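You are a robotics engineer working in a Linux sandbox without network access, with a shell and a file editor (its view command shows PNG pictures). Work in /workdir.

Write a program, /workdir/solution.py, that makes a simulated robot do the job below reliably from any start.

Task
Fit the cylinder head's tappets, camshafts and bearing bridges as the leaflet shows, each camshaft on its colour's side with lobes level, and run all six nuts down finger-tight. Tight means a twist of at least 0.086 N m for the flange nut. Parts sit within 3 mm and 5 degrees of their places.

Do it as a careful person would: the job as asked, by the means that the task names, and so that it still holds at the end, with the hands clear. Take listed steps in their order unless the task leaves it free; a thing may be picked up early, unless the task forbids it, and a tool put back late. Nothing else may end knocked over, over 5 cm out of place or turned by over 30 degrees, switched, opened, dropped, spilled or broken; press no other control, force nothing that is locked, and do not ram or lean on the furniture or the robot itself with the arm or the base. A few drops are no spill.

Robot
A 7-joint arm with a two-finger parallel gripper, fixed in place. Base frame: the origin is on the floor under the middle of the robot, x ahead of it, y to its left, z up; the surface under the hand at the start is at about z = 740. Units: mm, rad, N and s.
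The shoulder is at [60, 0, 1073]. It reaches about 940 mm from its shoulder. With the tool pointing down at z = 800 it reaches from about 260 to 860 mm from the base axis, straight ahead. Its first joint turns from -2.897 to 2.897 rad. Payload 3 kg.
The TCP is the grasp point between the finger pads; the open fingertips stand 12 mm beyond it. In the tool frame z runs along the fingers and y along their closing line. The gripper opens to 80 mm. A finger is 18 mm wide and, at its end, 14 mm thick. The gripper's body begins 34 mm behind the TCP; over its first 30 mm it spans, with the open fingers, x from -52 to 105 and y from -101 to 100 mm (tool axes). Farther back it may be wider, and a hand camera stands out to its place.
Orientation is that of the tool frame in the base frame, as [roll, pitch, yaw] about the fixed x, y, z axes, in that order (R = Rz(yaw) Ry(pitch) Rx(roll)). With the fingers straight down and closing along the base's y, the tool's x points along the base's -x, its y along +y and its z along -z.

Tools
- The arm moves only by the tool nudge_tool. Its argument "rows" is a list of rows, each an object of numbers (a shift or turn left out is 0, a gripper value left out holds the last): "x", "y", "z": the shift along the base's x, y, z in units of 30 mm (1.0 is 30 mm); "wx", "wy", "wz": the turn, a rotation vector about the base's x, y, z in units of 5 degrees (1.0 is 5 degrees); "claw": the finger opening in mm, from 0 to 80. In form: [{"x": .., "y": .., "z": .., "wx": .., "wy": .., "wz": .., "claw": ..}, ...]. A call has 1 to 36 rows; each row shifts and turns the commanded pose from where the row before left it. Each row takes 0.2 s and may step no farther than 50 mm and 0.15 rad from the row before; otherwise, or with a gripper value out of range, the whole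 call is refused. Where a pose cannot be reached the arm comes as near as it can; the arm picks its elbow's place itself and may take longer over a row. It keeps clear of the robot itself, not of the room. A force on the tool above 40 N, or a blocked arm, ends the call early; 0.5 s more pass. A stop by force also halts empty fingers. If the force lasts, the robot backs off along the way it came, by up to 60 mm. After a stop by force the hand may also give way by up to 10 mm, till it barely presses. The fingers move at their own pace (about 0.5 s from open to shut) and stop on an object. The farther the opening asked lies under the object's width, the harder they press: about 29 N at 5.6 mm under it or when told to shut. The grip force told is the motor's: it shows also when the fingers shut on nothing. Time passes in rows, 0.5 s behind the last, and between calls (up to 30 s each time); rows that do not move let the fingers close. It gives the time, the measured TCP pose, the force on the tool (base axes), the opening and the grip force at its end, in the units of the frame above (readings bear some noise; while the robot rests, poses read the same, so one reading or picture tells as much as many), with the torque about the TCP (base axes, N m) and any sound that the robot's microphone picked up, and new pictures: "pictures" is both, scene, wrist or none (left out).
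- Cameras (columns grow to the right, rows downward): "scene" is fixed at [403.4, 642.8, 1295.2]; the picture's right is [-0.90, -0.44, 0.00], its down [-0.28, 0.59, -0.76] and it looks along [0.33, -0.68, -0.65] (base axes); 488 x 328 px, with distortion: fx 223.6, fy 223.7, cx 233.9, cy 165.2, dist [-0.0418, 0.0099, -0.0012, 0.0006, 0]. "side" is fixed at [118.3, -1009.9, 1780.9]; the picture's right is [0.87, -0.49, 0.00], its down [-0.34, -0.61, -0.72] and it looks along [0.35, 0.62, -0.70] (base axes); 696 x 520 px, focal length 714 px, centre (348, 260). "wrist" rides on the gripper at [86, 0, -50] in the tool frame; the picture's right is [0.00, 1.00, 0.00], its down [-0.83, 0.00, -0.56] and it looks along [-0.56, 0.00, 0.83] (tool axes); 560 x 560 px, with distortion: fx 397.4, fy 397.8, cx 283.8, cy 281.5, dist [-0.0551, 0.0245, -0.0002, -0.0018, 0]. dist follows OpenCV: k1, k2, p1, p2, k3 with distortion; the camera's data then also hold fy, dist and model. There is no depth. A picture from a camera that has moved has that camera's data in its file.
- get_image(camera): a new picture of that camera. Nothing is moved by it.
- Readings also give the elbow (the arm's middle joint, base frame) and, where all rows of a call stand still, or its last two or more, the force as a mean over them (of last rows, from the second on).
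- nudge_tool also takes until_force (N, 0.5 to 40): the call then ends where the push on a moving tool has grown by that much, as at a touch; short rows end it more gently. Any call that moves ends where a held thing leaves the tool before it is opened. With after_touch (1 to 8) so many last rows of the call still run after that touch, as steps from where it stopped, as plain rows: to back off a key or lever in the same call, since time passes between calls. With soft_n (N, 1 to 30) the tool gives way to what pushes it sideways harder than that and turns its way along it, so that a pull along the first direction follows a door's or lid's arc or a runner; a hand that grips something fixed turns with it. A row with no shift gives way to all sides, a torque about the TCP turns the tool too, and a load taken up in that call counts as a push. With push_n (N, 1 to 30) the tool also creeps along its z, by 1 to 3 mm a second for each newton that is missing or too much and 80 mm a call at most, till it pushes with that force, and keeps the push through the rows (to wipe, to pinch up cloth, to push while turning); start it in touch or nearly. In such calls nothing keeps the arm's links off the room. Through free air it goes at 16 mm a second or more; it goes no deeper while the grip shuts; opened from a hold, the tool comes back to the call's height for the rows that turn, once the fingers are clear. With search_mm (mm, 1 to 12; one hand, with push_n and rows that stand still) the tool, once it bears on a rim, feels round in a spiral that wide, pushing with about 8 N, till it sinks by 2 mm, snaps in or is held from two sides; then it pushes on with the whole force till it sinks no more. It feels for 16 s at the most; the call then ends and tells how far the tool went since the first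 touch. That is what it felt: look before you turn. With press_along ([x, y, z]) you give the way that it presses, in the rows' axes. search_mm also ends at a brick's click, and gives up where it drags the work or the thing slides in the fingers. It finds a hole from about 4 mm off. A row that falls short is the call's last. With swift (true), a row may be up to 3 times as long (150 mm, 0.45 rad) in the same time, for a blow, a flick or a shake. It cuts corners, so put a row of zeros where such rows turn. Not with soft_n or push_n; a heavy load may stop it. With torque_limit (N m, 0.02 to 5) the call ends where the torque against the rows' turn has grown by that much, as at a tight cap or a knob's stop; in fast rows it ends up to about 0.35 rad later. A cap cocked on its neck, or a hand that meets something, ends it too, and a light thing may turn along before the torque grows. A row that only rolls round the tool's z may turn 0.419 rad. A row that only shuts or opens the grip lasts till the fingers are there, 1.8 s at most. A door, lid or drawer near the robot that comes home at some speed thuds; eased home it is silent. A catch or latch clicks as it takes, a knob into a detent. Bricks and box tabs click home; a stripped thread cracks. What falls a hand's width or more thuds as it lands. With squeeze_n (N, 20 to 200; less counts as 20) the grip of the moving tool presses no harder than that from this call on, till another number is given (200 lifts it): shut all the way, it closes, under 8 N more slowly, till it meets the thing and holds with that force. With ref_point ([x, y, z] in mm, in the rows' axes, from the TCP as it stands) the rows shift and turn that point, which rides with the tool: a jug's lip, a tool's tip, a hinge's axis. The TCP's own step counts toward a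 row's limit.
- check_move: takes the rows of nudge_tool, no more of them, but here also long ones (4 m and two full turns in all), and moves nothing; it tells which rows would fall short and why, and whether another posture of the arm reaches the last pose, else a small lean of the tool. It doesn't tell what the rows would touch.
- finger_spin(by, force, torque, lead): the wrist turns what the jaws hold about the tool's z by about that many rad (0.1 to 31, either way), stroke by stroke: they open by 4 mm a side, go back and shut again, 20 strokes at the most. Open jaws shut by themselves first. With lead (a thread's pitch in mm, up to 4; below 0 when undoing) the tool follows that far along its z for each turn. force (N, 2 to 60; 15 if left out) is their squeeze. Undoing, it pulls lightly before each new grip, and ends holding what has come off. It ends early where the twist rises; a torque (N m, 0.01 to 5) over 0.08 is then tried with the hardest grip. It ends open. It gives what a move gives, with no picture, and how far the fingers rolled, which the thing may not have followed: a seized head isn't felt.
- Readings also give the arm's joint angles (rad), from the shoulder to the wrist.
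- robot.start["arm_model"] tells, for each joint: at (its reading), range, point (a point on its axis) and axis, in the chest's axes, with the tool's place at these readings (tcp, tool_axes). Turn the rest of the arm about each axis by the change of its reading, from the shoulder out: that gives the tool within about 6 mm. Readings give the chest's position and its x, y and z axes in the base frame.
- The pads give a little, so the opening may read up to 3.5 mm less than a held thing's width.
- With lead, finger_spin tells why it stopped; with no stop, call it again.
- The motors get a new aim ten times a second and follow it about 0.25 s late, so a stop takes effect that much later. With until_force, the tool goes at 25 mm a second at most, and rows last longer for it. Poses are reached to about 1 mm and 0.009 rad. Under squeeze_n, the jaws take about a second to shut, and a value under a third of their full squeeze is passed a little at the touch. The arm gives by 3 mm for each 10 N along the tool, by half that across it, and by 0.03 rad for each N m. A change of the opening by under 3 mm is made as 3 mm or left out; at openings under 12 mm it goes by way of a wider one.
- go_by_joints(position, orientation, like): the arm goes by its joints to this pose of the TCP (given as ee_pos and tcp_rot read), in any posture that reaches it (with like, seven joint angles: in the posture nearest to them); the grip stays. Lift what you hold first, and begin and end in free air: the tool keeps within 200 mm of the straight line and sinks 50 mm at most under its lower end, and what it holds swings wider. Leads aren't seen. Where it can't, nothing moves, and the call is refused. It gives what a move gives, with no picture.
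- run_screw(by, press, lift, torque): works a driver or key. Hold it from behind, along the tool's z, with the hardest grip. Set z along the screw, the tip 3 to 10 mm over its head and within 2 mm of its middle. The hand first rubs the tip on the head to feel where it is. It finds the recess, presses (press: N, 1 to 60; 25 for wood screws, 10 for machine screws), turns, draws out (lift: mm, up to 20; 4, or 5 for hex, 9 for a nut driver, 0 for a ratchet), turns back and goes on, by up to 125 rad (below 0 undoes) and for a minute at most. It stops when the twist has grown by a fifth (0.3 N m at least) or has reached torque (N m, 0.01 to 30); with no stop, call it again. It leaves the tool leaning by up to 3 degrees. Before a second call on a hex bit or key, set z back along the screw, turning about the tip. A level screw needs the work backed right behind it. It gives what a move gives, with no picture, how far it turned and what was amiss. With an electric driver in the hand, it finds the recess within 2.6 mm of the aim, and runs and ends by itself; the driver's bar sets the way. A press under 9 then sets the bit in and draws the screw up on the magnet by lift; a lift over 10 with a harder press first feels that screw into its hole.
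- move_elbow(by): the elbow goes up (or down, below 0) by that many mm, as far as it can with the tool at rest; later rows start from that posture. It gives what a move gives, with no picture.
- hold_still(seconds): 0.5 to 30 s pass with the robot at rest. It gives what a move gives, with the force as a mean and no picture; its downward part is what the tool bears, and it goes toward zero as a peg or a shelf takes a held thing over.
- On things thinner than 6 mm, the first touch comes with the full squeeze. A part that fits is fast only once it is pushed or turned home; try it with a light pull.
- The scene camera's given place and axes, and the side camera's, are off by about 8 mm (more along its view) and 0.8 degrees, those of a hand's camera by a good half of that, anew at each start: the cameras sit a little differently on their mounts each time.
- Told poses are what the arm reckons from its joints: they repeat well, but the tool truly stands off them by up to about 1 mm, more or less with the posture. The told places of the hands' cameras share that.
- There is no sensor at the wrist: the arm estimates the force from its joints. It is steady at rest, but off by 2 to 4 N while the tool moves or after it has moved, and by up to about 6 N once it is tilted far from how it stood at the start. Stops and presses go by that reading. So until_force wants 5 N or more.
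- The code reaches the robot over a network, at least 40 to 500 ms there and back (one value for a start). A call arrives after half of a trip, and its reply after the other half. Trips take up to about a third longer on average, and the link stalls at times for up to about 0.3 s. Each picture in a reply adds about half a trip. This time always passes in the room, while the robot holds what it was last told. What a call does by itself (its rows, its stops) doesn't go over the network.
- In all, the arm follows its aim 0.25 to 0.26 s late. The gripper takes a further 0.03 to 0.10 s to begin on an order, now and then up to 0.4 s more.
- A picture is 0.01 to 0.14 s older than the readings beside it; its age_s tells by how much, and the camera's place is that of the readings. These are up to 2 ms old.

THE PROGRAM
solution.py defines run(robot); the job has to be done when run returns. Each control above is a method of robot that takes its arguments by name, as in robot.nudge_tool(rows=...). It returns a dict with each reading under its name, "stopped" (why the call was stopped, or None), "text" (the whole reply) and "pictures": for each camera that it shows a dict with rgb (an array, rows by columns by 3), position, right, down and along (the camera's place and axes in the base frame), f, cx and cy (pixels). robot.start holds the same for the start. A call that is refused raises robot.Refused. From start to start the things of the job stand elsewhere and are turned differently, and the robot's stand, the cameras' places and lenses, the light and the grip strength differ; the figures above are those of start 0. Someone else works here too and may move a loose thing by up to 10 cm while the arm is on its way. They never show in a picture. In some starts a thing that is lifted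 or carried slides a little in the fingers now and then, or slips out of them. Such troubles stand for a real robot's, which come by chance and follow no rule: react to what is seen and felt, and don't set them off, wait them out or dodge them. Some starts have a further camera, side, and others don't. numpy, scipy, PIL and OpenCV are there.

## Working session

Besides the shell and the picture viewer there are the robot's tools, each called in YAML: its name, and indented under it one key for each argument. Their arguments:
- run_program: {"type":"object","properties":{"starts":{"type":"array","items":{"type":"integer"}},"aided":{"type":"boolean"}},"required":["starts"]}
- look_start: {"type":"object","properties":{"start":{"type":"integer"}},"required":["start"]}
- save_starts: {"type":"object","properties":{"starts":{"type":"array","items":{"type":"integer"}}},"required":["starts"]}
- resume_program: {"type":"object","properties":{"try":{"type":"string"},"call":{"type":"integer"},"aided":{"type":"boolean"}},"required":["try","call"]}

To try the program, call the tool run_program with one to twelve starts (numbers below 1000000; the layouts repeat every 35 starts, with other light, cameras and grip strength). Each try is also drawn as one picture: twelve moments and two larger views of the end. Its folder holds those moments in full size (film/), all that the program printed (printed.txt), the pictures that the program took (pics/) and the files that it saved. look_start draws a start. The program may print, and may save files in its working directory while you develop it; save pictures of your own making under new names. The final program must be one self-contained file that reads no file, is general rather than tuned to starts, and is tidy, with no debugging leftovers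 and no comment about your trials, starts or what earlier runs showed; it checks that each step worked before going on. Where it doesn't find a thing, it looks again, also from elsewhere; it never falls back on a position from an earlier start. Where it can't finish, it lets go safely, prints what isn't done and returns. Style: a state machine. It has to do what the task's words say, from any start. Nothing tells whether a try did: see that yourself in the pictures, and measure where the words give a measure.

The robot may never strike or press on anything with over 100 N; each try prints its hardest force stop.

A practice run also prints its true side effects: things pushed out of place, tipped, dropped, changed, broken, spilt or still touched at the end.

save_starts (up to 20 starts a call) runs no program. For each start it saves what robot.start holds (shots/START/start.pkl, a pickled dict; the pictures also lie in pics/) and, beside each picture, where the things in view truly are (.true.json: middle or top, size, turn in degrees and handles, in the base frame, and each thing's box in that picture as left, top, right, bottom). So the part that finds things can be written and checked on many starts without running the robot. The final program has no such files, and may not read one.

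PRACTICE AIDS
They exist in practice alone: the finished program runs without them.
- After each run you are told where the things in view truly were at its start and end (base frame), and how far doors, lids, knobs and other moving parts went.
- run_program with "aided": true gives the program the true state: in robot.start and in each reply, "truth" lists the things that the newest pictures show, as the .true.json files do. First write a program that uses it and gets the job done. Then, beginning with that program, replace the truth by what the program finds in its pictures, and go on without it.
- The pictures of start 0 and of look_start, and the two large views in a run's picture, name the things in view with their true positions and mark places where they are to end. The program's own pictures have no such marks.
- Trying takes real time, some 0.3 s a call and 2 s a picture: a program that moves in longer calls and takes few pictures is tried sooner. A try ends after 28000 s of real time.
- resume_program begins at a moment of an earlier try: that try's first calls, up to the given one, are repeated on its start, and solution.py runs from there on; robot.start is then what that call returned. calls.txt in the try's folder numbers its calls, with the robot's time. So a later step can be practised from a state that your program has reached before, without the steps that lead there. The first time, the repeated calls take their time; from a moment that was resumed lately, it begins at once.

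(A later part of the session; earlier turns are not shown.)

```bash
cd /workdir && cat src/e_kinds.py src/f_bench.py
```

```text
# ---------------------------------------------------------------- how each kind of part is handled

@dataclass(eq=False)
class Grasp:
    """The tool's pose in a part's frame, and its use: 'fit', set 'aside', 'drag', 'push', or 'roll' in its seat."""
    tool: np.ndarray
    cost: float
    use: str = 'fit'
    rest: np.ndarray = None    # the pose over the bench in which it puts the part down, if that isn't as laid out
    tilt: float = 0.0          # how many degrees from upright the part then comes to lie
    slack: float = 0.0         # how much wider or narrower than usual the part may be between the fingers
    bulge: float = 0.0         # how much wider than usual it is sure to be


@dataclass(eq=False)
class Kind:
    shape: Shape
    rest: float          # height of its origin over the bench as it is laid out
    face: float          # height over its origin of the plane in which it is sought
    width: float         # between the fingers
    play: float          # how much wider the fingers open to take it
    turns: np.ndarray    # yaws that map it onto itself
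    yaws: np.ndarray     # yaws at which it is sought
    step: float          # cell size at which it is sought
    score: float         # the least match that counts
    sure: float          # the least share of its edges that a close picture has to show
    certain: float       # the least score that close pictures have to give a fallen part
    peek: float          # height over the grasp from which it is measured
    entry: float         # height over its seat at which it begins to engage
    drop: float          # height over its seat from which it may be let go
    lodged: float        # height over its seat under which it has surely gone in
    push: float          # the force with which it is put in
    slew: float          # how far its yaw may be off when it has been seen from afar
    sway: tuple          # how far it tends to shift and turn in the fingers, in the tool's axes
    rattle: tuple        # how far it can shift and turn in its seat
    grasps: list
    rescues: list        # further grasps, for a part that has fallen
    stances: list        # how it may lie when it has fallen; for a long part, how each of two marks on it may
    marks: np.ndarray = None    # where these marks are
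    rolls: tuple = (0,)         # by how many degrees a long part may have rolled about them

    @property
    def name(self):
        return self.shape.name

    @property
    def long(self):
        return self.marks is not None

    @property
    def rolls_in_seat(self):
        return any(grasp.use == 'roll' for grasp in self.grasps)

    def is_in(self, off, distance, degrees):
        """Whether a part that is off its seat by a pose is within a distance and an angle of it, a roll apart."""
        axis = 0 if self.rolls_in_seat else 2
        return norm(at(off)) < distance and off[axis, axis] > np.cos(degrees * DEG) and off[2, 2] > np.cos(25 * DEG)

    def to_take(self, grasp):
        return 0 if grasp.use == 'push' else self.width + grasp.bulge + self.play + grasp.slack

    def to_leave(self, grasp):
        return 0 if grasp.use == 'push' else self.width + grasp.bulge + 6 + grasp.slack

    def settled(self, pose, level):
        """The nearest pose in which a round part rests on the bench, or in which a long one is laid out."""
        if self.long:
            return flat(*at(pose)[:2], level + self.rest, heading(pose[:, 0]))
        stance = min((stance.pose for stance in self.stances), key=lambda stance: abs(stance[2, 2] - pose[2, 2]))
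        axis = np.r_[unit(pose[:2, 2]) * norm(stance[:2, 2]), stance[2, 2]]
        lean = np.cross(pose[:3, 2], axis)
        return shift(z=level + stance[2, 3] - at(pose)[2]) @ turn(unit(lean) * np.arcsin(norm(lean)), at(pose)) @ pose

    def through(self, first, second):
        """The poses of a long part whose marks are at about two points."""
        way, middle = unit(second - first), (first + second) / 2
        level = flat(*middle, heading(way) - heading(self.marks[1] - self.marks[0])) @ shift(*-self.marks.mean(0))
        sloped = turn(np.arcsin(way[2]) * unit(np.cross(way, Z)), middle) @ level
        return [shift(*slip * way) @ turn(roll * DEG * way, middle) @ sloped for roll in self.rolls for slip in (0, -7, 7)]


def lean_cost(degrees):
    return abs(degrees) / 12 + (degrees / 25) ** 2


def tipped(height, degrees):
    return shift(z=height) @ turn(degrees * DEG * Y)


def turning_grasps(shape, lying, upside_down, back, ahead, slack):
    """Grasps on a round part that lies on its side or upside down.

    Those that lean far enough put it down a quarter turn nearer to upright, leaning the other way. The others
    only move it. The TCP stays `back` from the part's middle, and is `ahead` of it towards the top of a lying part.
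    """
    def lowest(tool):
        return carried(tool, hand_points(40))[:, 2].min() - 1.5

    def hold(stance, yaw, pitch, x=0):
        tool = shift(x, 0, stance[2, 3]) @ hand(yaw * DEG, pitch * DEG) @ shift(z=-back)
        return inv(stance) @ shift(z=max(0, -lowest(tool))) @ tool

    grasps = []
    for stance, tilt, x in ((lying, 90, ahead), (upside_down, 180, 0)):
        for yaw, pitch, after in ((0, 46, -31), (0, 50, -27), (180, -28, 49), (180, -32, 45)):
            tool, leaning = hold(stance, yaw, pitch, x), hand(yaw * DEG, after * DEG)
            pose = leaning @ inv(tool)
            floor = min(lowest(leaning), carried(pose, shape.corners)[:, 2].min())
            grasps.append(Grasp(tool, (tilt - 90) / 8, 'aside', shift(*-at(pose)[:2], -floor) @ pose, tilt - 90, slack))
        for yaw, pitch in product(range(0, 360, 30) if stance is lying else [0], (0, 15, -15, 30, -30, 44)):
            cost = tilt / 8 + (yaw % 180 > 0) + (yaw % 90 > 0)
            grasps.append(Grasp(hold(stance, yaw, pitch), cost, 'aside', stance, tilt, slack))
    return grasps


def tappet_kind(colour):
    shape, radius = TAPPETS[colour], BUCKET[colour]
    grasps = [Grasp(shift(z=13) @ hand(0, pitch * DEG), lean_cost(pitch), 'fit' if abs(pitch) < 20 else 'aside')
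              for pitch in (0, 10, -10, 19, -19, 27, -27, 35, -35, 45)]
    crest = [2 * radius]
    side = {'dark': lattice([0], (-5, -2, 2, 5), crest), 'grey': lattice((-9, -5, 5, 9), (-5, 0, 5), crest),
            'light': lattice((-6, 6), (-5, 0, 5), crest)}
    stances = [Stance(shape, tipped(13, 0), range(1), {colour: dots(3.5, 26)}),
               Stance(shape, tipped(13, 180), range(1), {'grey': dots(radius - 5, 26), 'light': dots(6, 26)})]
    stances += [Stance(shape, tipped(radius, tilt), range(0, 180, 15), side) for tilt in (90, -90)]
    return Kind(shape, rest=13, face=13, width=2 * radius, play=12, turns=np.arange(0, 360, 15) * DEG,
                yaws=np.zeros(1), step=1.5, score=1.05, sure=0.4, certain=1.75, peek=45, entry=18, drop=9, lodged=13,
                push=8, slew=0, sway=(2, 0.3, 1.5, 0.01, 0.05, 0), rattle=(0.5, 0.5, 3, 0.02, 0.02, 0),
                grasps=grasps, stances=stances,
                rescues=turning_grasps(shape, tipped(radius, 90), tipped(13, 180), back=7, ahead=0, slack=5))


def camshaft_kind(colour):
    def hold(roll, back, x=-48.6, yaw=180, pitch=0):
        return shift(x) @ turn(-roll * DEG * X) @ shift(z=back) @ hand(yaw * DEG, pitch * DEG)

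    grasps, rescues = [], []
    for roll in (0, 6, -6, 12, -12, 18, -18):    # it hangs in balance across the second lobe, and may tip if held by the shaft
        bulge = 16 * np.cos(roll * DEG)
        grasps += [Grasp(hold(roll, 2, -31) @ shift(y=(bulge - 8) / 2), lean_cost(roll), bulge=bulge),
                   Grasp(hold(roll, 2), lean_cost(roll) + 6)]
    for roll, pitch, (x, yaw) in product((0, 6, -6, 12, -12), (0, 14, -14), ((-49, 180), (49, 0))):
        grasps.append(Grasp(hold(roll, 2, x, yaw, pitch), lean_cost(roll) + lean_cost(pitch) + (x > 0), 'roll'))
    for roll in range(-70, 290, 8):    # the long way round where the short one would stand it on a lobe's nose
        after = roll - np.clip(roll, -24, 24)
        rest = tipped(20.5, 3.8) @ turn(after * DEG * X)
        for (x, pitch), yaw, back in product(((-10, 0), (-48.6, 0), (0, 22), (0, -22), (5, 36), (5, -30)), (180, 0), (4, 8)):
            cost = abs(after) / 3 + lean_cost(pitch) + back / 4
            rescues.append(Grasp(hold(roll, back, x, yaw, pitch), cost, 'aside', rest, abs(after)))
    spots = {colour: lattice((-5, 0, 5), (-4, 4), [20]), 'grey': lattice((-4, 4), (-13, 13), [20])}
    return Kind(CAMSHAFTS[colour], rest=41.7, face=2, width=22, play=16, turns=np.zeros(1),
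                yaws=np.arange(0, 360, 4) * DEG, step=2, score=0.55, sure=0.35, certain=1.9, peek=75, entry=16, drop=0,
                lodged=2.5, push=10, slew=0.02, sway=(2, 0.3, 1.5, 0.15, 0.05, 0.01),
                rattle=(2, 0.5, 1.5, 0.08, 0.01, 0.003), grasps=grasps, rescues=rescues,
                stances=[Stance(BAND, shift(z=11), range(0, 180, 30), spots)],
                marks=lattice((-50, 50), [0], [0]), rolls=tuple(range(0, 360, 30)))


def bridge_kind():
    grasps = [Grasp(shift(0, y, 7) @ hand(np.pi / 2, pitch * DEG), lean_cost(pitch) + abs(y) / 15,
                    'fit' if abs(y) < 35 else 'drag')
              for y in (0, -15, 15, -30, -50, -62, -72) for pitch in (0, 12, -12, 22, -22, 32, -32, 44)]
    grasps += [Grasp(shift(0, -100, 6) @ hand(yaw, pitch * DEG), lean_cost(pitch) + 6, 'push')
               for yaw in (0, np.pi) for pitch in (0, -22, -30)]
    top = lattice((-5, 5), (8, 13), [22])
    return Kind(BRIDGE, rest=11, face=11, width=18, play=14, turns=np.array([0, np.pi]),
                yaws=np.arange(0, 180, 3) * DEG, step=2, score=1.1, sure=0.45, certain=2.2, peek=50, entry=31.5, drop=2,
                lodged=12, push=8, slew=0.03, sway=(2, 0.3, 1.5, 0.005, 0.006, 0.01),
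                rattle=(0.7, 0.7, 2, 0.01, 0.01, 0.005), grasps=grasps, rescues=[], marks=lattice([0], STUDS, [11]),
                stances=[Stance(EYE, shift(z=22), range(0, 360, 24), {'grey': top, 'light': top})])


def nut_kind():
    leans = [(pitch, 0) for pitch in (0, 12, -12, 22, -22, 31, -31, 44)] + [(-22, -6), (-32, -6), (31, 6), (46, 6)]
    grasps = [Grasp(flat(0, 0, 10.3, skew * DEG) @ shift(off) @ hand(0, pitch * DEG) @ shift(z=-0.05 * abs(pitch)),
                    lean_cost(pitch) + abs(skew) / 15 + abs(off) / 2, 'aside' if pitch or skew else 'fit')
              for skew in (0, 10, -10, 20, -20, 30) for pitch, off in leans]
    lying, spots = tipped(7.4, 99) @ turn(30 * DEG * Z), {'dark': dots(5, 7), 'light': dots(15, 3)}
    stances = [Stance(NUT, tipped(6, 0), range(0, 60, 20), spots), Stance(NUT, tipped(6, 180), range(0, 60, 30), spots),
               Stance(NUT, lying, range(0, 360, 20), spots)]
    return Kind(NUT, rest=6, face=4, width=13, play=12, turns=np.arange(0, 360, 60) * DEG,
                yaws=np.arange(0, 60, 12) * DEG, step=1.2, score=1.0, sure=0.35, certain=2.0, peek=40, entry=9.5, drop=5,
                lodged=8.8, push=6, slew=0.3, sway=(1, 0.3, 1, 0.005, 0.03, 0.01), rattle=(0.5, 0.5, 3, 0, 0, 0.3),
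                grasps=grasps, stances=stances,
                rescues=turning_grasps(NUT, lying, tipped(6, 180), back=0, ahead=5.5, slack=3))


TAPPET_KINDS = {colour: tappet_kind(colour) for colour in SIDES}
CAMSHAFT_KINDS = {colour: camshaft_kind(colour) for colour in SIDES}
BRIDGE_KIND, NUT_KIND = bridge_kind(), nut_kind()
KINDS = [*CAMSHAFT_KINDS.values(), BRIDGE_KIND, *TAPPET_KINDS.values(), NUT_KIND]


@dataclass(eq=False)
class Seat:
    """Where a part belongs, in the head's frame, and in which step of the leaflet."""
    step: int
    kind: Kind
    pose: np.ndarray
    filled: bool = False
    failures: int = 0


@dataclass(eq=False)
class Part:
    """A loose part where it was last seen."""
    kind: Kind
    pose: np.ndarray
    score: float = 0.0       # how well it matched when it was sought
    quality: float = 0.0     # the share of its edges that were then found
    measured: bool = False   # whether it has been seen from close by
    fallen: bool = False     # whether it may lie in any way
    seat: Seat = None        # the seat that it is partly in


def leaflet_seats():
    seats = [Seat(step, TAPPET_KINDS[colour], shift(x, SIDES[colour], -5))
             for step, colour in ((2, 'blue'), (3, 'red')) for x in BORES]
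    seats += [Seat(4, CAMSHAFT_KINDS[colour], shift(0, y, WALL_TOP)) for colour, y in SIDES.items()]
    seats += [Seat(5, BRIDGE_KIND, shift(x, 0, WALL_TOP + 11)) for x in WALLS]
    return seats + [Seat(6, NUT_KIND, shift(x, y, WALL_TOP + 28)) for x in (0, -100, 100) for y in STUDS]


@dataclass(eq=False)
class Move:
    """A part's way from where it lies to its seat, or to a better place on the bench if there is no seat."""
    cost: float
    part: Part
    grasp: Grasp
    pick: np.ndarray     # the tool's pose at the grasp
    place: np.ndarray    # the tool's pose at the end
    seat: Seat = None
    held: np.ndarray = field(init=False)    # the part's pose in the tool's frame
    goal: np.ndarray = field(init=False)    # the part's pose at the end
    bias: np.ndarray = field(init=False)    # from where the tool is to where it is told to be

    def __post_init__(self):
        self.held = inv(self.grasp.tool)
        self.goal = self.place @ self.held


# ---------------------------------------------------------------- what is known of the bench, and planning on it

HOME = 2.4, 3.5    # a part within so many mm and degrees of its seat counts as being in it


class Bench:
    """The head, the parts and the other things as they were last seen."""

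    FRONT = -175    # how far in front of the head's middle parts may be put

    def __init__(self, arm, head):
        self.arm, self.head = arm, head
        self.seats = leaflet_seats()
        self.loose, self.others, self.racks = [], [], {}
        self.shunned = []    # tool poses at which something has gone wrong
        self.missed = []     # (kind, place) where a part wasn't seen or gripped as expected

    @property
    def level(self):
        return at(self.head)[2] - 100

    def wanted(self, kind):
        return sum(seat.kind is kind and not seat.filled for seat in self.seats)

    def next_seats(self):
        """The empty seats of the first step of the leaflet that isn't done."""
        empty = [seat for seat in self.seats if not seat.filled]
        return [seat for seat in empty if seat.step == empty[0].step]

    def misses(self, part):
        return sum(kind is part.kind and norm(place - at(part.pose)) < 10 for kind, place in self.missed)

    def likeliest(self, parts):
        return sorted((part for part in parts if self.misses(part) < 5), key=lambda part: 0.25 * self.misses(part) - part.score)

    def candidates(self, kind):
        return self.likeliest(part for part in self.loose if part.kind is kind)[:self.wanted(kind)]

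    def lacks(self, kind):
        return len(self.candidates(kind)) < self.wanted(kind)
< truncated lines 282-308 >
...m(at(new.pose) - at(part.pose)) < 13 for new in found)]
        self.loose = [part for part in self.loose if part not in gone]
        for part in sorted(found, key=lambda part: -part.score - part.kind.shape.radius / 60):
            if not any(overlap(part, other) for other in self.loose):
                self.loose.append(part)
        self.refine(views, [part for part in self.loose if part in found])
        for kind in CAMSHAFT_KINDS.values():
            for part in self.candidates(kind):
                self.racks.setdefault(kind, part.pose)

    def refine(self, views, parts):
        for part in parts:
            kind = part.kind
            part.pose[2, 3] = self.level + kind.rest
            part.pose = fit(kind.shape, part.pose, views, (3, 3, 0, 0, 0, kind.slew), (4, 3, 2, 2), self.fitted())[0]

    def places(self, kind, centre, half, step):
        """The points in a square on which a fallen part, or a mark of a long one, may rest."""
        grid = np.mgrid[-half:half:step, -half:half:step, 0:1].reshape(3, -1).T + centre
        x, y, _ = carried(inv(self.head), grid).T
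        terrain = self.terrain()
        grid = grid[(np.abs(x) < 600) & (np.abs(y) < 320) & (Terrain(self.others).height(grid) < TABLE + 1)]
        if not kind.long:
            layers = [(grid, terrain.height(grid, berth)) for berth in (0, 8)]
        else:
            layers = [(grid[z < terrain.height(grid, 100) + 20], z) for z in np.arange(TABLE, TABLE + 190, 7)]
        places = np.unique(np.concatenate([np.c_[cells[:, :2], z + 0 * cells[:, 2]] for cells, z in layers]), axis=0)
        for shape, pose in self.fitted() + [(part.kind.shape, part.pose) for part in self.loose]:
            if shape.radius < 30:
                places = places[norm(places - at(pose), axis=1) > shape.radius]
        return places

    def strays(self, kind, views, centre, half, lead=None):
        """Seeks a part that isn't where it is thought to be, and may lie in any way. Returns the likeliest few.

        `lead` is a pose that has been seen from afar, and that the pictures now show from close by.
        """
        if not views:
            return []
        fine = lead is not None
        step = kind.step * (0.6 if fine and not kind.long else 1)
        covers = self.fitted()
        found = sorted(sweep(kind.stances, self.places(kind, centre, half, 1.4 * step), views, step, covers), key=lambda f: -f[0])
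        if kind.long:
            found = paired(kind, found)
        found += [(1 if fine else 0.6, shift(z=height) @ self.head @ seat.pose)
                  for seat in self.seats for height in np.arange(0, kind.entry, 4)
                  if seat.kind is kind and not seat.filled and norm((at(self.head @ seat.pose) - centre)[:2]) < half]
        found += [(0.8, lead)] * fine
        parts = []
        for score, pose in found:
            freedom = (3, 3, 3, 0.2, 0.03, 0.03) if kind.long else (2, 2, 2, 0.1, 0.1, 0.1)
            pose, quality = fit(kind.shape, pose, views, freedom, (6, 4, 3, 2, 2), covers)
            parts.append(Part(kind, pose, 2 * quality + score, quality, fallen=True))
        known = [part.pose for part in self.loose if part.kind is kind]
        known += [pose for shape, pose in covers if shape is kind.shape]
        distinct = []
        for part in self.likeliest(parts):
            if all(norm(at(part.pose) - at(pose)) > 12 for pose in known):
                known.append(part.pose)
                distinct.append(part)
        return [part for part in distinct[:6] if part.score > 1.2]

    def adopt(self, part):
        """Takes note of a part that has been measured: either it has gone home in a seat, or it is loose."""
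        kind = part.kind
        for seat in self.seats:
            off = inv(self.head @ seat.pose) @ part.pose
            if seat.kind is kind and not seat.filled and kind.is_in(shift(z=-at(off)[2]) @ off, 3.5, 10):
                part.seat = seat
                seat.filled = kind is not NUT_KIND and kind.is_in(off, *HOME)
        settled = kind.settled(part.pose, self.level)
        if alike(part.pose, settled, 2.5, 3 * DEG if kind.long else 8 * DEG):
            part.pose, part.fallen = settled, settled[2, 2] < 0.9
        if not (part.seat and part.seat.filled):
            self.loose.append(part)

    def effort(self, tool, terrain, opening):
        """What speaks against a tool pose: the arm's strain and the nearness of things. Infinite if it won't do."""
        strain = self.arm.strain(tool)
        if strain == np.inf or self.arm.stretch(shift(z=50) @ tool) < self.arm.SHORTEST - 26:
            return np.inf
        points = self.arm.bulk(tool, hand_points(opening))
        fines = ((0, np.inf), (2, 4), (4, 2), (6, 1), (10, 0.4))
        strain += 3 * sum(alike(tool, other, 25, 12 * DEG) for other in self.shunned)
        return strain + next((fine for berth, fine in fines if terrain.headroom(points, berth) < 0.5), 0)

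    def holds(self, kind, pose, grasp, terrain, opening):
        """The (effort, tool pose) pairs of a grasp on a part, one for each of its like poses that will do."""
        turns = heading(pose[2]) + np.arange(0, 360, 15) * DEG if grasp.slack else kind.turns
        tools = [pose @ turn(angle * Z) @ grasp.tool for angle in turns]
        level = min(abs(tool[2, 1]) for tool in tools) + 0.15
        holds = [(self.effort(tool, terrain, opening), tool) for tool in tools
                 if tool[2, 2] < -np.cos(56 * DEG) and abs(tool[2, 1]) < level]
        return [hold for hold in holds if hold[0] < np.inf]

    def easiest(self, holds, near):
        twist = self.arm.twist(near)
        return min(((effort + 0.2 * abs(self.arm.twist(tool) - twist), tool) for effort, tool in holds),
                   key=lambda hold: hold[0], default=(np.inf, None))

    def pick(self, part, grasp, terrain):
        effort, tool = self.easiest(self.holds(part.kind, part.pose, grasp, terrain, part.kind.to_take(grasp)), self.arm.aim)
        if part.fallen and tool is not None:
            effort += 0.3 * lean_cost(np.arccos(min(1, -tool[2, 2])) / DEG)
        return effort + grasp.cost + 0.5 * (self.misses(part) + (not part.measured)), tool

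    def direct_move(self, parts, seats):
        """The easiest move that brings one of the parts straight to one of the seats, or None."""
        round_head = self.terrain(near=at(self.head))

        @cache
        def placings(seat, grasp):
            raised = shift(z=seat.kind.drop) @ self.head @ seat.pose
            return self.holds(seat.kind, raised, grasp, round_head, seat.kind.to_leave(grasp))

        best, least = None, np.inf
        for part in parts:
            terrain = self.terrain(but=part, near=at(part.pose))
            use = 'roll' if part.seat and part.kind.rolls_in_seat and not part.fallen else 'fit'
            for grasp in part.kind.grasps:
                if grasp.use != use or grasp.cost >= least:
                    continue
                cost, pick = self.pick(part, grasp, terrain)
                for order, seat in enumerate(seats):
                    if seat.kind is part.kind and part.seat in (None, seat) and cost < least:
                        effort, place = self.easiest(placings(seat, grasp), pick)
                        total = cost + 0.5 * effort + 0.3 * order
                        if total < least:
                            best, least = Move(total, part, grasp, pick, shift(z=-seat.kind.drop) @ place, seat), total
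        return best

    def easy_at(self, kind, pose, terrain, tilt=0):
        """Whether a part at a pose can well be taken upright or, if it is tilted, be turned nearer to upright."""
        righting = (grasp for grasp in kind.grasps + kind.rescues if grasp.tilt <= max(0, tilt - 16) and grasp.tilt > tilt - 100)
        grasps = righting if tilt else kind.grasps[:1]
        return any(effort < 1.5 for grasp in grasps for effort, _ in self.holds(kind, pose, grasp, terrain, kind.to_take(grasp)))

    def clear(self, body, terrain, berth):
        """Whether a part's points are over a free stretch of the bench."""
        return terrain.height(body, berth).max() < TABLE + 1 and carried(inv(self.head), body)[:, 1].min() > self.FRONT - 45

    def set_aside(self, part, grasp, pick, terrain):
        """The tool's pose that puts a part down at the nearest clear and easy place, or None."""
        kind = part.kind
        rest = shift(z=kind.rest) if grasp.rest is None else grasp.rest
        spots = carried(self.head, lattice(range(-385, 386, 35), range(self.FRONT + 35, 106, 35), [-100]))
        for spot in spots[np.argsort(norm(spots - at(part.pose), axis=1))]:
            poses = [flat(*spot, yaw * DEG) @ rest for yaw in range(0, 360, 30)]
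            for pose in sorted(poses, key=lambda pose: abs(self.arm.twist(pose @ grasp.tool) - self.arm.twist(pick))):
                if (self.clear(carried(pose, kind.shape.skin), terrain, 30 if part.fallen else 14)
                        and self.effort(pose @ grasp.tool, terrain, kind.to_leave(grasp)) < 1.5
                        and self.easy_at(kind, kind.settled(pose, self.level) if grasp.slack else pose, terrain, grasp.tilt)):
                    return pose @ grasp.tool
        return None

    def slid(self, part, grasp, pick, terrain):
        """The tool's pose that drags or pushes a part along the bench till it can be taken by its middle, or None."""
        kind = part.kind
        outwards = unit((at(pick) - at(part.pose)) * [1, 1, 0])
        body = carried(part.pose, kind.shape.skin)
        ways = [(180, 0)] if grasp.use == 'push' else [
            (slant, veer) for veer in (0, 0.35, -0.35, 0.7, -0.7) for slant in (0, 25, -25, 50, -50, 80, -80, 110, -110)]
        for slant, veer in ways:
            way = carried(turn(slant * DEG * Z), outwards)
            for length in range(10, 170, 10):
                step = shift(*way * length) @ turn(veer * length * DEG * Z, at(pick))
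                if (terrain.height(carried(step, body)).max() > TABLE + 1
                        or at(inv(self.head) @ step @ part.pose)[1] < self.FRONT
                        or self.effort(step @ pick, terrain, kind.to_leave(grasp)) == np.inf):
                    break
                if self.easy_at(kind, step @ part.pose, terrain):
                    return step @ pick
        return None

    def move_aside(self, part):
        """The easiest move that brings a part to where it can be taken upright, or nearer to that; else None."""
        kind, terrain = part.kind, self.terrain(but=part)
        if not part.fallen and (kind in CAMSHAFT_KINDS.values() or self.easy_at(kind, part.pose, terrain)):
            return None
        grasps = kind.rescues if kind in CAMSHAFT_KINDS.values() else kind.grasps + (kind.rescues if part.fallen else [])
        picks = sorted(((*self.pick(part, grasp, terrain), grasp) for grasp in grasps), key=lambda pick: pick[0])
        for cost, pick, grasp in picks[:12]:
            if cost < np.inf:
                place = (self.slid if grasp.use in ('drag', 'push') else self.set_aside)(part, grasp, pick, terrain)
                if place is not None:
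                    return Move(cost + 5, part, grasp, pick, place)
        return None

    def rescue(self):
        """A move that brings a bridge out from where the sprockets are going to overhang it, or None."""
        shafts = [(seat.kind.shape, self.head @ seat.pose) for seat in self.seats if seat.kind in CAMSHAFT_KINDS.values()]
        later = Terrain([body for shape, pose in self.fitted() + shafts for body in corners_of(shape.solids, pose)])
        for part in self.candidates(BRIDGE_KIND):
            if all(self.pick(part, grasp, later)[0] > 6 for grasp in BRIDGE_KIND.grasps if grasp.use == 'fit'):
                if move := self.move_aside(part):
                    return move
        return None

    def move_for(self, parts, seats):
        moves = [self.direct_move(parts, seats)]
        if moves[0] is None or moves[0].cost > 7:
            moves += [self.move_aside(part) for part in parts if part.seat is None]
        return min(filter(None, moves), key=lambda move: move.cost, default=None)

    def best_move(self, seats):
        """The easiest move that fills one of the seats, or else prepares for that; None if there is none."""
        parts = [part for kind in dict.fromkeys(seat.kind for seat in seats) for part in self.candidates(kind)]
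        return (self.move_for([part for part in parts if part.fallen], seats)
                or (self.rescue() if seats[0].kind in CAMSHAFT_KINDS.values() else None)
                or self.move_for([part for part in parts if not part.fallen], seats))

    def viewpoints(self, target, distance, pitches, twist, lowest, aside):
        """Tool poses from which the hand camera sees a target, best first: near the given twist and first pitch."""
        terrain, options = self.terrain(), []
        for yaw in np.arange(0, 360, 15) * DEG:
            for (order, pitch), farther in product(enumerate(pitches), (0, 70, 140) if distance < 250 else (0,)):
                camera = hand(yaw, pitch * DEG) @ MOUNT
                eye = target + aside * camera[:3, 0] - (distance + farther) * unit(camera[:3, 2] - 0.07 * camera[:3, 1])
                tool = shift(*(eye - at(camera))) @ hand(yaw, pitch * DEG)
                points = self.arm.bulk(tool, hand_points(80))
                if terrain.headroom(points, 14) > 15 and points[:, 2].min() > lowest:
                    cost = (self.arm.strain(tool) + 0.5 * order + 0.8 * abs(self.arm.twist(tool) - twist)
                            + farther / 200 + 3 * (not terrain.in_sight(target, eye)))
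                    options.append((cost, len(options), tool))
        return [tool for cost, _, tool in sorted(options) if cost < np.inf]


def overlap(part, other):
    """Whether two parts would take the same place."""
    def within(a, b):
        below = carried(inv(b.pose), (at(a.pose) - 100 * Z)[None])
        return b.kind.shape.hides(below, carried(inv(b.pose), at(a.pose) + 200 * Z), 5)[0]

    return within(part, other) or within(other, part)


def paired(kind, marks):
    """The (score, pose) pairs of a long part that go with the best pairs among the (score, pose) pairs of its marks."""
    span, pairs = norm(kind.marks[1] - kind.marks[0]), []
    for (one, first), (other, second) in product(marks, marks):
        way = at(second) - at(first)
        along = unit(way * [1, 1, 0])
        if abs(norm(way) - span) < 9 and min(abs(along @ first[:3, 1]), abs(along @ second[:3, 1])) > 0.9:
            pairs.append(((one + other) / 2, at(first), at(second)))
    best = []
    for score, *ends in sorted(pairs, key=lambda pair: -pair[0]):
        if len(best) < max(4, 12 // len(kind.rolls)) and all(norm(np.subtract(ends, others)) > 15 for _, *others in best):
            best.append((score, *ends))
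    return [(score, pose) for score, *ends in best for pose in kind.through(*ends)]
```

```bash
cd /workdir && cat src/a_geometry.py src/b_shapes.py src/d_arm.py
```

```text
"""Fits a cylinder head's tappets, camshafts, bearing bridges and nuts.

Units are mm, rad, N and s. Poses are 4 x 4 matrices. In the head's frame x runs along the
camshafts away from the sprockets, y towards the inlet side and z up from the deck.
"""
from contextlib import suppress
from dataclasses import dataclass, field
from enum import Enum, auto
from functools import cache
from itertools import islice, product

import cv2
import numpy as np
from numpy.linalg import inv, norm
from scipy import ndimage, optimize, signal
from scipy.spatial import ConvexHull
from scipy.spatial.transform import Rotation

X, Y, Z = np.eye(3)
DEG = np.pi / 180
TABLE = 740.0
DECK = TABLE + 100


# ---------------------------------------------------------------- geometry

def unit(v):
    return v / (norm(v, axis=-1, keepdims=True) + 1e-12)


def wrap(angle, period=2 * np.pi):
    return (angle + period / 2) % period - period / 2


def heading(v):
    return np.arctan2(v[1], v[0])


def shift(x=0.0, y=0.0, z=0.0):
    pose = np.eye(4)
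    pose[:3, 3] = x, y, z
    return pose


def turn(vector, about=(0, 0, 0)):
    """The rotation by a rotation vector about a point."""
    pose = np.eye(4)
    pose[:3, :3] = Rotation.from_rotvec(vector).as_matrix()
    pose[:3, 3] = about - pose[:3, :3] @ about
    return pose


def turn_of(pose):
    return Rotation.from_matrix(pose[:3, :3]).as_rotvec()


def at(pose):
    return pose[:3, 3]


def alike(pose, other, distance, angle):
    return norm(at(pose) - at(other)) < distance and norm(turn_of(pose @ inv(other))) < angle


def carried(pose, points):
    return np.asarray(points, float) @ pose[:3, :3].T + at(pose)


def frame(position, x_axis, y_axis, z_axis):
    axes = Rotation.from_matrix(np.array([x_axis, y_axis, z_axis], float).T)
    return shift(*position) @ turn(axes.as_rotvec())


def flat(x, y, z, yaw):
    return shift(x, y, z) @ turn(yaw * Z)


def ring(radius, x=0.0, y=0.0, corners=48):
    angles = np.arange(corners) * 2 * np.pi / corners
    return np.c_[x + radius * np.cos(angles), y + radius * np.sin(angles)]


def oblong(x0, x1, y0, y1):
    return np.array([[x0, y0], [x1, y0], [x1, y1], [x0, y1]], float)


def hull(*outlines):
    points = np.concatenate(outlines)
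    return points[ConvexHull(points).vertices]


def lifted(outline, z):
    return np.c_[outline, np.full(len(outline), float(z))]


def trace(corners, pitch, closed=True):
    """Points with their tangents along a polyline, as an array of n x 2 x 3."""
    corners = np.r_[corners, corners[:1]] if closed else np.asarray(corners)
    sides = np.diff(corners, axis=0)
    ends = np.cumsum(norm(sides, axis=1))
    count = max(2, int(ends[-1] / pitch))
    runs = (np.arange(count) + 0.5) * ends[-1] / count
    side = np.searchsorted(ends, runs)
    tangents = unit(sides[side])
    return np.stack([corners[side + 1] - tangents * (ends[side] - runs)[:, None], tangents], 1)


def traced_in(pose, curve):
    return np.stack([carried(pose, curve[:, 0]), curve[:, 1] @ pose[:3, :3].T], 1)


class Prism:
    """A convex outline (anticlockwise) drawn out from z0 to z1 of its own frame."""

    def __init__(self, outline, z0, z1, pose=np.eye(4)):
        self.outline, self.z0, self.z1, self.pose = outline, z0, z1, pose
        self.corners = carried(pose, np.r_[lifted(outline, z0), lifted(outline, z1)])
        self.inverse = inv(pose)
        self.faces = self.outward(outline)
        coarse = outline[::1 + len(outline) // 25]
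        sides = self.outward(coarse)
        self.normals = np.r_[lifted(sides, 0), [Z, -Z]]
        self.offsets = np.r_[(sides * coarse).sum(1), z1, -z0]

    @staticmethod
    def outward(outline):
        sides = np.roll(outline, -1, 0) - outline
        return unit(np.c_[sides[:, 1], -sides[:, 0]])

    def rim(self, z, pitch):
        return traced_in(self.pose, trace(lifted(self.outline, z), pitch))

    def flanks(self, eye, pitch):
        """The lines along the prism that bound it as seen from the eye."""
        facing = (self.faces * (carried(self.inverse, eye)[:2] - self.outline)).sum(1) > 0
        lines = [trace([[*corner, self.z0 + 0.7], [*corner, self.z1 - 0.7]], pitch, False)
                 for corner in self.outline[facing != np.roll(facing, 1)]]
        return [traced_in(self.pose, line) for line in lines]

    def hides(self, points, eye, grown=-0.2):
        points, eye = carried(self.inverse, points), carried(self.inverse, eye)
        room = self.offsets + grown - points @ self.normals.T
        rate = (eye - points) @ self.normals.T
        rate[np.abs(rate) < 1e-9] = 1e-9
        enters = np.where(rate < 0, room / rate, 0).max(1)
        leaves = np.where(rate > 0, room / rate, 1).min(1)
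        return leaves > np.maximum(enters, 0)


def block(x0, x1, y0, y1, z0, z1):
    return Prism(oblong(x0, x1, y0, y1), z0, z1)


def corners_of(solids, pose):
    return [carried(pose, solid.corners) for solid in solids]


def skin(solids, pitch):
    """Points all over the surfaces of solids."""
    points = []
    for solid in solids:
        rim = np.r_[trace(lifted(solid.outline, 0), pitch)[:, 0, :2], solid.outline[::1 + len(solid.outline) // 9]]
        layers = [lifted(rim, z) for z in np.linspace(solid.z0, solid.z1, 2 + int((solid.z1 - solid.z0) / pitch))]
        grid = np.mgrid[tuple(slice(low, high, pitch) for low, high in zip(rim.min(0), rim.max(0)))].reshape(2, -1).T
        inside = grid[np.all(grid @ solid.normals[:-2, :2].T < solid.offsets[:-2], 1)]
        points.append(carried(solid.pose, np.concatenate(layers + [lifted(inside, solid.z0), lifted(inside, solid.z1)])))
    return np.concatenate(points)


# ---------------------------------------------------------------- the things' shapes

class Shape:
    """A thing's solids, the edges that show on it and spots of known tint, in its own frame."""

    def __init__(self, name, solids, curves, rounds=(), spots=None, pitch=2.0):
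        self.name, self.solids, self.rounds, self.pitch = name, solids, rounds, pitch
        self.curves = np.concatenate(curves)
        self.spots = spots or {}
        self.corners = np.concatenate([solid.corners for solid in solids])
        self.radius = norm(self.corners, axis=1).max()
        self.skin = skin(solids, 8)

    def hides(self, points, eye, grown=-0.2):
        return np.any([solid.hides(points, eye, grown) for solid in self.solids], 0)

    def edges(self, eye):
        flanks = [line for solid in self.rounds for line in solid.flanks(eye, self.pitch)]
        edges = np.concatenate([self.curves] + flanks)
        return edges[~self.hides(edges[:, 0], eye)]


@dataclass(eq=False)
class Stance:
    """A way in which a shape may come to lie: its pose over its support, and spots of known tint on and round it."""
    shape: Shape
    pose: np.ndarray
    yaws: range
    spots: dict


def circle(radius, z, pitch, x=0.0, y=0.0):
    return trace(lifted(ring(radius, x, y), z), pitch)


def dots(radius, z, x=0.0, y=0.0):
    return lifted(ring(radius, x, y, 10), z)


def lattice(xs, ys, zs):
    return np.array(list(product(xs, ys, zs)), float)


WALLS = (-100, 0, 100)
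WALL_TOP = 24
BORES = (-69, -31, 31, 69)
SIDES = {'blue': 40, 'red': -40}
STUDS = (-69, 69)
STUD_TOP = 55.5
BUCKET = {'blue': 16.0, 'red': 14.0}
ALONG_X, ALONG_Y = frame((0, 0, 0), Y, Z, X), frame((0, 0, 0), Z, X, Y)


def head_shape():
    studs = [Prism(ring(3.95, x, y), WALL_TOP, STUD_TOP) for x in WALLS for y in STUDS]
    walls = [block(x - 9, x + 9, y0, y1, 0, WALL_TOP)
             for x in WALLS for y0, y1 in ((-81, -51), (-29, 29), (51, 81))]
    saddles = [block(x - 9, x + 9, -51, 51, 0, 13) for x in WALLS]
    body = [block(-109, 109, -85, 85, -100, -1.2), block(109, 135, -14, 14, -70, -35),
            block(-100, 100, -92, 92, -80, -25), block(-112, 112, -88, 88, -100, -90),
            block(-110, -72, -116, 116, -100, -90), block(72, 110, -116, 116, -100, -90)]
    curves = [wall.rim(WALL_TOP, 7) for wall in walls]
    curves += [circle(11.2, 0, 4, x) for x in (-50, 50)]
    spots = {'dark': []}
    for colour, y in SIDES.items():
        curves += [circle(BUCKET[colour] + 0.5, -1.1, 4, x, y) for x in BORES]
        spots['dark'] += [dots(8, 0, x, y) for x in BORES]
        label = np.sign(y) * 73.45
        curves += [trace(lifted(oblong(x - 34, x + 34, label - 7.5, label + 7.5), 0.3), 6) for x in (-50, 50)]
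        spots[colour] = [np.array([[x, label + dy, 0] for x in (-78, -72, -28, -22, 22, 28, 72, 78)
                                   for dy in (-4, 4)])]
    return Shape('head', studs + walls + saddles + body, curves, studs, spots, 4)


def tappet_shape(colour):
    radius = BUCKET[colour]
    body = Prism(ring(radius), -13, 13)
    curves = [circle(6, 13.3, 1.5), circle(radius - 2.7, 13.3, 1.8)] + [circle(radius, z, 3) for z in (-1.7, 1.3)]
    curves += [circle(radius - 0.15, z, 3) for z in (-12.85, 12.85)]
    spots = {colour: [dots(3.5, 13.3)], 'grey': [dots(radius - 4.8, 13.3)]}
    return Shape(colour + ' tappet', [body], curves, [body], spots, 3)


def camshaft_shape(colour):
    def length(outline, x0, x1):
        return Prism(outline, x0, x1, ALONG_X)

    shaft = length(ring(11), -111.3, 112.5)
    collar, hub = length(ring(16), -88.6, -85), length(ring(16), -128, -111.3)
    sprocket = length(ring(28.5), -132, -127)
    lobes = [length(hull(ring(15), ring(7, np.sign(x) * 16, 0, 24)), x - 6, x + 6) for x in BORES]
    curves = [solid.rim(end, 4) for solid in lobes + [collar] for end in (solid.z0, solid.z1)]
    curves += [hub.rim(hub.z1, 4), shaft.rim(shaft.z1, 4)]
    curves += [traced_in(ALONG_X, circle(11.1, x, 4)) for x in (-58, -42, 42, 58)]
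    spots = {colour: [carried(ALONG_X, dots(11.2, x)) for x in (-54, -50, -46, 46, 50, 54)]}
    return Shape(colour + ' camshaft', [shaft, collar, hub, sprocket] + lobes, curves,
                 [shaft, hub] + lobes, spots, 3.5)


def bridge_shape():
    body = Prism(hull(ring(9, 0, -71, 32), ring(9, 0, 71, 32)), -11, 11)
    curves = [body.rim(11, 3)] + [circle(4.6, 11, 1.2, 0, y) for y in STUDS]
    spots = {'grey': [np.array([[x, y, 11] for x in (-5, 5) for y in range(-60, 61, 10)])]}
    return Shape('bridge', [body], curves, (), spots)


def band_shape():
    """One of the two coloured bands of a camshaft."""
    shaft = Prism(ring(11), -13, 13, ALONG_Y)
    return Shape('band', [shaft], [traced_in(ALONG_Y, circle(11.1, y, 2)) for y in (-8, 8)], [shaft])


def eye_shape():
    """The top of one of the two ends of a bridge, round its hole."""
    end = np.r_[[(-9, 14)], ring(9, 0, -2, 16)[8:], [(9, -2), (9, 14)]]
    curves = [trace(lifted(end, 0), 2, False), circle(4.6, 0, 1.5)]
    return Shape('eye', [Prism(end, -22, 0)], curves)


def nut_shape():
    hexagon, flange = Prism(ring(7.55, corners=6), -4.5, 6), Prism(ring(8.45), -6, -4.5)
    curves = [hexagon.rim(6, 1.2), circle(4.25, 6, 1.5), flange.rim(-6, 1.5)]
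    spots = {'dark': [dots(5.5, 6), dots(2, 6)], 'wood': [dots(15, -6)]}
    return Shape('nut', [hexagon, flange], curves, [hexagon], spots, 1.5)


def hand_shape(opening):
    half = opening / 2
    fingers = [Prism(hull(oblong(s * half, s * (half + 14), -9, 12), oblong(s * (half + 8), s * (half + 27), -40, -34)),
                     -9.5, 9.5, ALONG_X) for s in (-1, 1)]
    body = [Prism(hull(oblong(-40, -34, -21, 21), oblong(-105, -85, -32, 32)), -102, 102, ALONG_Y),
            Prism(hull([(-51, 96), (-68, 121), (-93, 104), (-76, 78)]), -22, 22, ALONG_Y),
            Prism(hull([(-68, 90), (-82, 96), (-114, 35), (-98, 30)]), -8, 8, ALONG_Y), block(-53, -28, -22, 22, -92, -52)]
    wrist = [Prism(hull(ring(46, corners=12), oblong(-38, 38, -118, 0)), -160, -104), Prism(ring(52, corners=12), -270, -160)]
    return fingers, body, wrist


HEAD, BRIDGE, NUT, BAND, EYE = head_shape(), bridge_shape(), nut_shape(), band_shape(), eye_shape()
TAPPETS = {colour: tappet_shape(colour) for colour in SIDES}
CAMSHAFTS = {colour: camshaft_shape(colour) for colour in SIDES}
HEAD_BULK = block(-110, 110, -88, 88, -100, WALL_TOP + 2).corners
RACK = [block(-114, 112, -26, 26, -42, -30)] + [block(x - 8, x + 8, -26, 26, -42, -1) for x in (-101, 100)]


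# ---------------------------------------------------------------- the arm and the room round it

DOWN = turn(np.pi * Y)


def hand(yaw, pitch=0.0, roll=0.0):
    """The tool pointing down with its camera looking towards yaw. A positive pitch lifts the camera's side."""
    return turn(yaw * Z) @ turn(np.array([roll, pitch, 0])) @ DOWN


def attitude(pose):
    """Yaw, pitch and roll of a tool pose, as `hand` takes them."""
    upright = pose @ DOWN
    quaternion = Rotation.from_matrix(upright[:3, :3]).as_quat()
    yaw = 2 * np.arctan2(quaternion[2], quaternion[3])
    roll, pitch, _ = turn_of(turn(-yaw * Z) @ upright)
    return wrap(yaw), pitch, roll


WRIST_JOINT = skin([Prism(ring(70, corners=12), -60, 0)], 12)


@cache
def hand_points(opening):
    fingers, body, wrist = hand_shape(opening)
    return np.r_[skin(fingers, 4), skin(body, 8), skin(wrist, 12)]


class Terrain:
    """How high things stand at each place on the bench."""

    CELL = 2.0

    def __init__(self, bodies):
        """`bodies` are the corners of convex bodies."""
        spread = np.concatenate(bodies or [X[None]])[:, :2]
        self.origin = spread.min(0) - 30
        self.heights = np.full(((np.ptp(spread, axis=0) + 60) / self.CELL).astype(int), TABLE - 1, np.float32)
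        self.grown = {0: self.heights}
        layers = []
        for corners in bodies:
            levels = np.linspace(corners[:, 2].mean(), corners[:, 2].max(), 6)
            layers += [(top, corners[corners[:, 2] >= bottom]) for bottom, top in zip([0, *levels[1:-1]], levels[1:])]
        for top, corners in sorted(layers, key=lambda layer: layer[0]):
            outline = cv2.convexHull(np.ascontiguousarray(self.cells(corners)[:, ::-1]))
            cv2.fillConvexPoly(self.heights, outline, float(top))

    def cells(self, points):
        cells = np.rint((points[..., :2] - self.origin) / self.CELL).astype(np.int32)
        return np.clip(cells, 0, np.array(self.heights.shape, np.int32) - 1)

    def height(self, points, berth=0):
        if berth not in self.grown:
            disc = cv2.getStructuringElement(cv2.MORPH_ELLIPSE, (2 * int(berth / self.CELL) + 1,) * 2)
            self.grown[berth] = cv2.dilate(self.heights, disc)
        cells = self.cells(points)
        return self.grown[berth][cells[..., 0], cells[..., 1]]

    def headroom(self, points, berth):
        """How far points could sink before they come onto something that is within `berth` sideways."""
        return (points[:, 2] - self.height(points, berth)).min()

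    def in_sight(self, point, eye):
        line = point + np.linspace(0, 1, 150)[1:, None] * (eye - point)
        return self.headroom(line[norm(line - point, axis=1) > 22], 2) > 0


class Arm:
    """Moves the tool between poses and keeps the pose last asked for."""

    LONGEST, SHORTEST = 714, 222

    def __init__(self, robot):
        self.robot, self.reply = robot, robot.start
        self.shoulder = (np.array(robot.start['chest position'])
                         + np.array(robot.start['arm_model']['point'][0]) @ np.array(robot.start['chest axes']))
        self.aim = self.measured()

    def measured(self):
        rotation = Rotation.from_euler('xyz', self.reply['tcp_rot'])
        return shift(*self.reply['ee_pos']) @ turn(rotation.as_rotvec())

    @property
    def opening(self):
        return self.reply['gripper_width']

    def twist(self, pose):
        """How far the last joint is from the middle of its range at a pose."""
        return wrap(attitude(pose)[0] - heading(at(pose) - self.shoulder) - 45 * DEG)

    def wrist(self, pose):
        """Where the forearm ends at a pose."""
        axis = pose[:3, 2]
        behind = at(pose) - 207 * axis
        return behind + 88 * unit(np.cross(axis, np.cross(self.shoulder - behind, axis)))

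    def stretch(self, pose, rising=False):
        """How far the wrist is from the shoulder at a pose, or how near it comes as the tool rises from there."""
        way = self.wrist(pose) - self.shoulder
        return norm(way[:2] if rising and way[2] < 0 else way)

    def bulk(self, pose, points):
        """The tool's `points` at a pose, with those of the wrist joint."""
        return np.r_[carried(pose, points), self.wrist(pose) + WRIST_JOINT]

    def strain(self, pose):
        """0 at an easy pose, growing towards the arm's limits, and infinite beyond them."""
        stretch, twist = self.stretch(pose), abs(self.twist(pose))
        if not self.SHORTEST < stretch < self.LONGEST or twist > 148 * DEG:
            return np.inf
        return (max(0, stretch - self.LONGEST + 25) / 25 + max(0, self.SHORTEST + 60 - stretch) / 60
                + max(0, twist / DEG - 120) / 28)

    @staticmethod
    def rows(start, poses, stride, swing):
        rows = []
        for pose in poses:
            way, rotation = at(pose) - at(start), turn_of(pose @ inv(start))
            count = int(max(norm(way) / stride, norm(rotation) / swing)) + 1
            steps = np.r_[way / 30, rotation / (5 * DEG)] / count
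            rows += [dict(zip(('x', 'y', 'z', 'wx', 'wy', 'wz'), map(float, steps))) for _ in range(count)]
            start = pose
        return rows

    def reaches(self, poses):
        """Asks the robot whether it can go through these poses."""
        poses = poses[::-(1 + len(poses) // 30)][::-1]
        return not self.robot.check_move(rows=self.rows(self.aim, poses, 4000, 1.5)).get('would fall short')

    def follow(self, poses, stride=30, claw=None, **options):
        """Goes through poses by rows of at most `stride`. Returns whether it came to the last one."""
        rows = self.rows(self.aim, poses, stride, 0.145)
        if claw is not None:
            rows[0]['claw'] = float(claw)
        self.aim = poses[-1]
        for first in range(0, len(rows), 36):
            self.reply = self.robot.nudge_tool(rows=rows[first:first + 36], **options)
            if self.reply['stopped']:
                break
        there = self.measured()
        if self.reply['stopped'] or not alike(there, self.aim, 6, 0.04):
            self.aim = there
            return False
        return True

    def feel(self, goal, force, stride, enough):
        """Goes straight to a pose, or till it touches something. Returns how far short of the pose it stays.

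        A touch farther off than `enough` is tried again, as the arm's estimate of the force may err.
        """
        short = norm(at(goal) - at(self.aim))
        for _ in range(3):
            if self.follow([goal], stride, until_force=force):
                return 0.0
            before, short = short, norm(at(goal) - at(self.aim))
            if short < enough or before - short < 1.5 or 'left the tool' in (self.reply['stopped'] or ''):
                break
        return short

    def settle(self, goal):
        """Takes out what the tool has stayed off a pose, unless something is in the way."""
        error = at(goal) - at(self.measured())
        if norm(error) > 0.8:
            self.follow([shift(*error) @ self.aim], 2, until_force=6)

    def rise(self, height, stride=30, **options):
        return self.follow([shift(z=height) @ self.aim], stride, **options)

    def grip(self, opening):
        self.reply = self.robot.nudge_tool(rows=[{'claw': float(opening)}])
        return self.opening

    def press(self, force, **options):
        self.reply = self.robot.nudge_tool(rows=[{'z': 0.0}] * 5, push_n=force, press_along=[0, 0, -1], **options)
        self.aim = self.measured()

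    def spin(self, **options):
        """Turns what is between the fingers, stroke by stroke. Returns how far they have rolled."""
        self.reply = self.robot.finger_spin(**options)
        self.aim = self.measured()
        return self.reply['fingers rolled']

    def skewed(self):
        """Whether the elbow has drifted so far to one side that it hampers the arm."""
        return abs(self.reply['joint angles'][2]) > 0.8

    def unfold(self, terrain, points):
        """Leans and shifts the hand away from the robot's body, while it is too near to rise past the shoulder."""
        for _ in range(3):
            if self.stretch(self.aim, rising=True) > self.SHORTEST - 10:
                return
            out = unit((at(self.aim) - self.shoulder) * (1, 1, 0))
            side = np.cross(Z, out)
            steps = (shift(*20 * way) @ turn(lean * DEG * side, at(self.aim)) @ self.aim
                     for lean in (9, 0) for way in (out, 0 * out, side, -side, -Z))
            clear = (pose for pose in steps if terrain.headroom(self.bulk(pose, points), 4) > 3 and self.reaches([pose]))
            for pose in islice(clear, 1):
                self.follow([pose], 10)

    def square_up(self, terrain, points):
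        """Goes up into free air, and there brings the elbow back over the line from the shoulder to the hand."""
        for bearing in heading(at(self.aim) - self.shoulder) + np.array([0, -0.6, 0.6, -1.1, 1.1]):
            free = flat(*self.shoulder[:2], TABLE + 450, bearing) @ shift(450) @ hand(45 * DEG)
            way = self.route(free, terrain, points)
            if way and self.reaches(way) and self.follow(way):
                posture = [float(wrap(bearing)), 0.0, 0.0, 2.0, 0.0, 1.1, -45 * DEG]
                with suppress(self.robot.Refused):
                    self.reply = self.robot.go_by_joints(
                        position=self.reply['ee_pos'], orientation=self.reply['tcp_rot'], like=posture)
                    self.aim = self.measured()
                return

    def route(self, goal, terrain, points):
        """A way to a goal on which `points` (in the tool's frame) keep clear of the terrain, or None."""
        def spread(pose):
            out = at(pose) - self.shoulder
            return np.array([norm(out[:2]), heading(out), at(pose)[2], self.twist(pose), *attitude(pose)[1:]])

        def gathered(radius, bearing, z, twist, pitch, roll):
            position = self.shoulder + radius * np.array([np.cos(bearing), np.sin(bearing), 0])
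            return shift(*position[:2], z) @ hand(twist + bearing + 45 * DEG, pitch, roll)

        first, last = spread(self.aim), spread(goal)
        wound = -self.reply['joint angles'][6] - 45 * DEG
        first[3] = wound + wrap(first[3] - wound)
        change = np.abs(last - first)
        length = norm(at(goal) - at(self.aim)) + 120 * (change[1] + change[3:].sum())
        shares = np.linspace(0, 1, 3 + int(length / 10))[:, None]
        least, ways = min(self.SHORTEST, self.stretch(self.aim), self.stretch(goal)) - 15, []
        for inward in (0, 70, 150, -70):
            way = first + shares * (last - first)
            way[:, 0] -= inward * np.sin(np.pi * shares[:, 0])
            berths = np.where(np.minimum(shares, 1 - shares)[:, 0] * length < 15, 4, 14)
            way[:, 2] += [max(0, 12 - terrain.headroom(self.bulk(gathered(*stop), points), berth))
                          for stop, berth in zip(way, berths)]
            slopes = 1.2 * length * np.abs(shares - shares.T)
            way[:, 2] = (ndimage.maximum_filter1d(way[:, 2], 3) - slopes).max(1)
            poses = [gathered(*stop) for stop in way]
            if all(least < self.stretch(pose) < self.LONGEST + 4 for pose in poses):
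                ways.append((way[:, 2].max() + abs(inward), inward, poses))
                if way[:, 2].max() < max(first[2], last[2]) + 60:
                    break
        return self.thinned(min(ways)[2] + [goal]) if ways else None

    def thinned(self, poses):
        """Leaves out the poses that lie on the straight way between their neighbours."""
        track = np.array([np.r_[at(pose), 100 * pose[:3, 0], 100 * pose[:3, 2]] for pose in [self.aim] + poses])
        kept, start = [], 0
        for end in range(2, len(track)):
            chord, between = track[end] - track[start], track[start + 1:end] - track[start]
            aside = between - np.clip(between @ chord / (chord @ chord + 1e-9), 0, 1)[:, None] * chord
            if norm(aside, axis=1).max() > 3:
                start = end - 1
                kept.append(poses[start - 1])
        return kept + poses[-1:]
```

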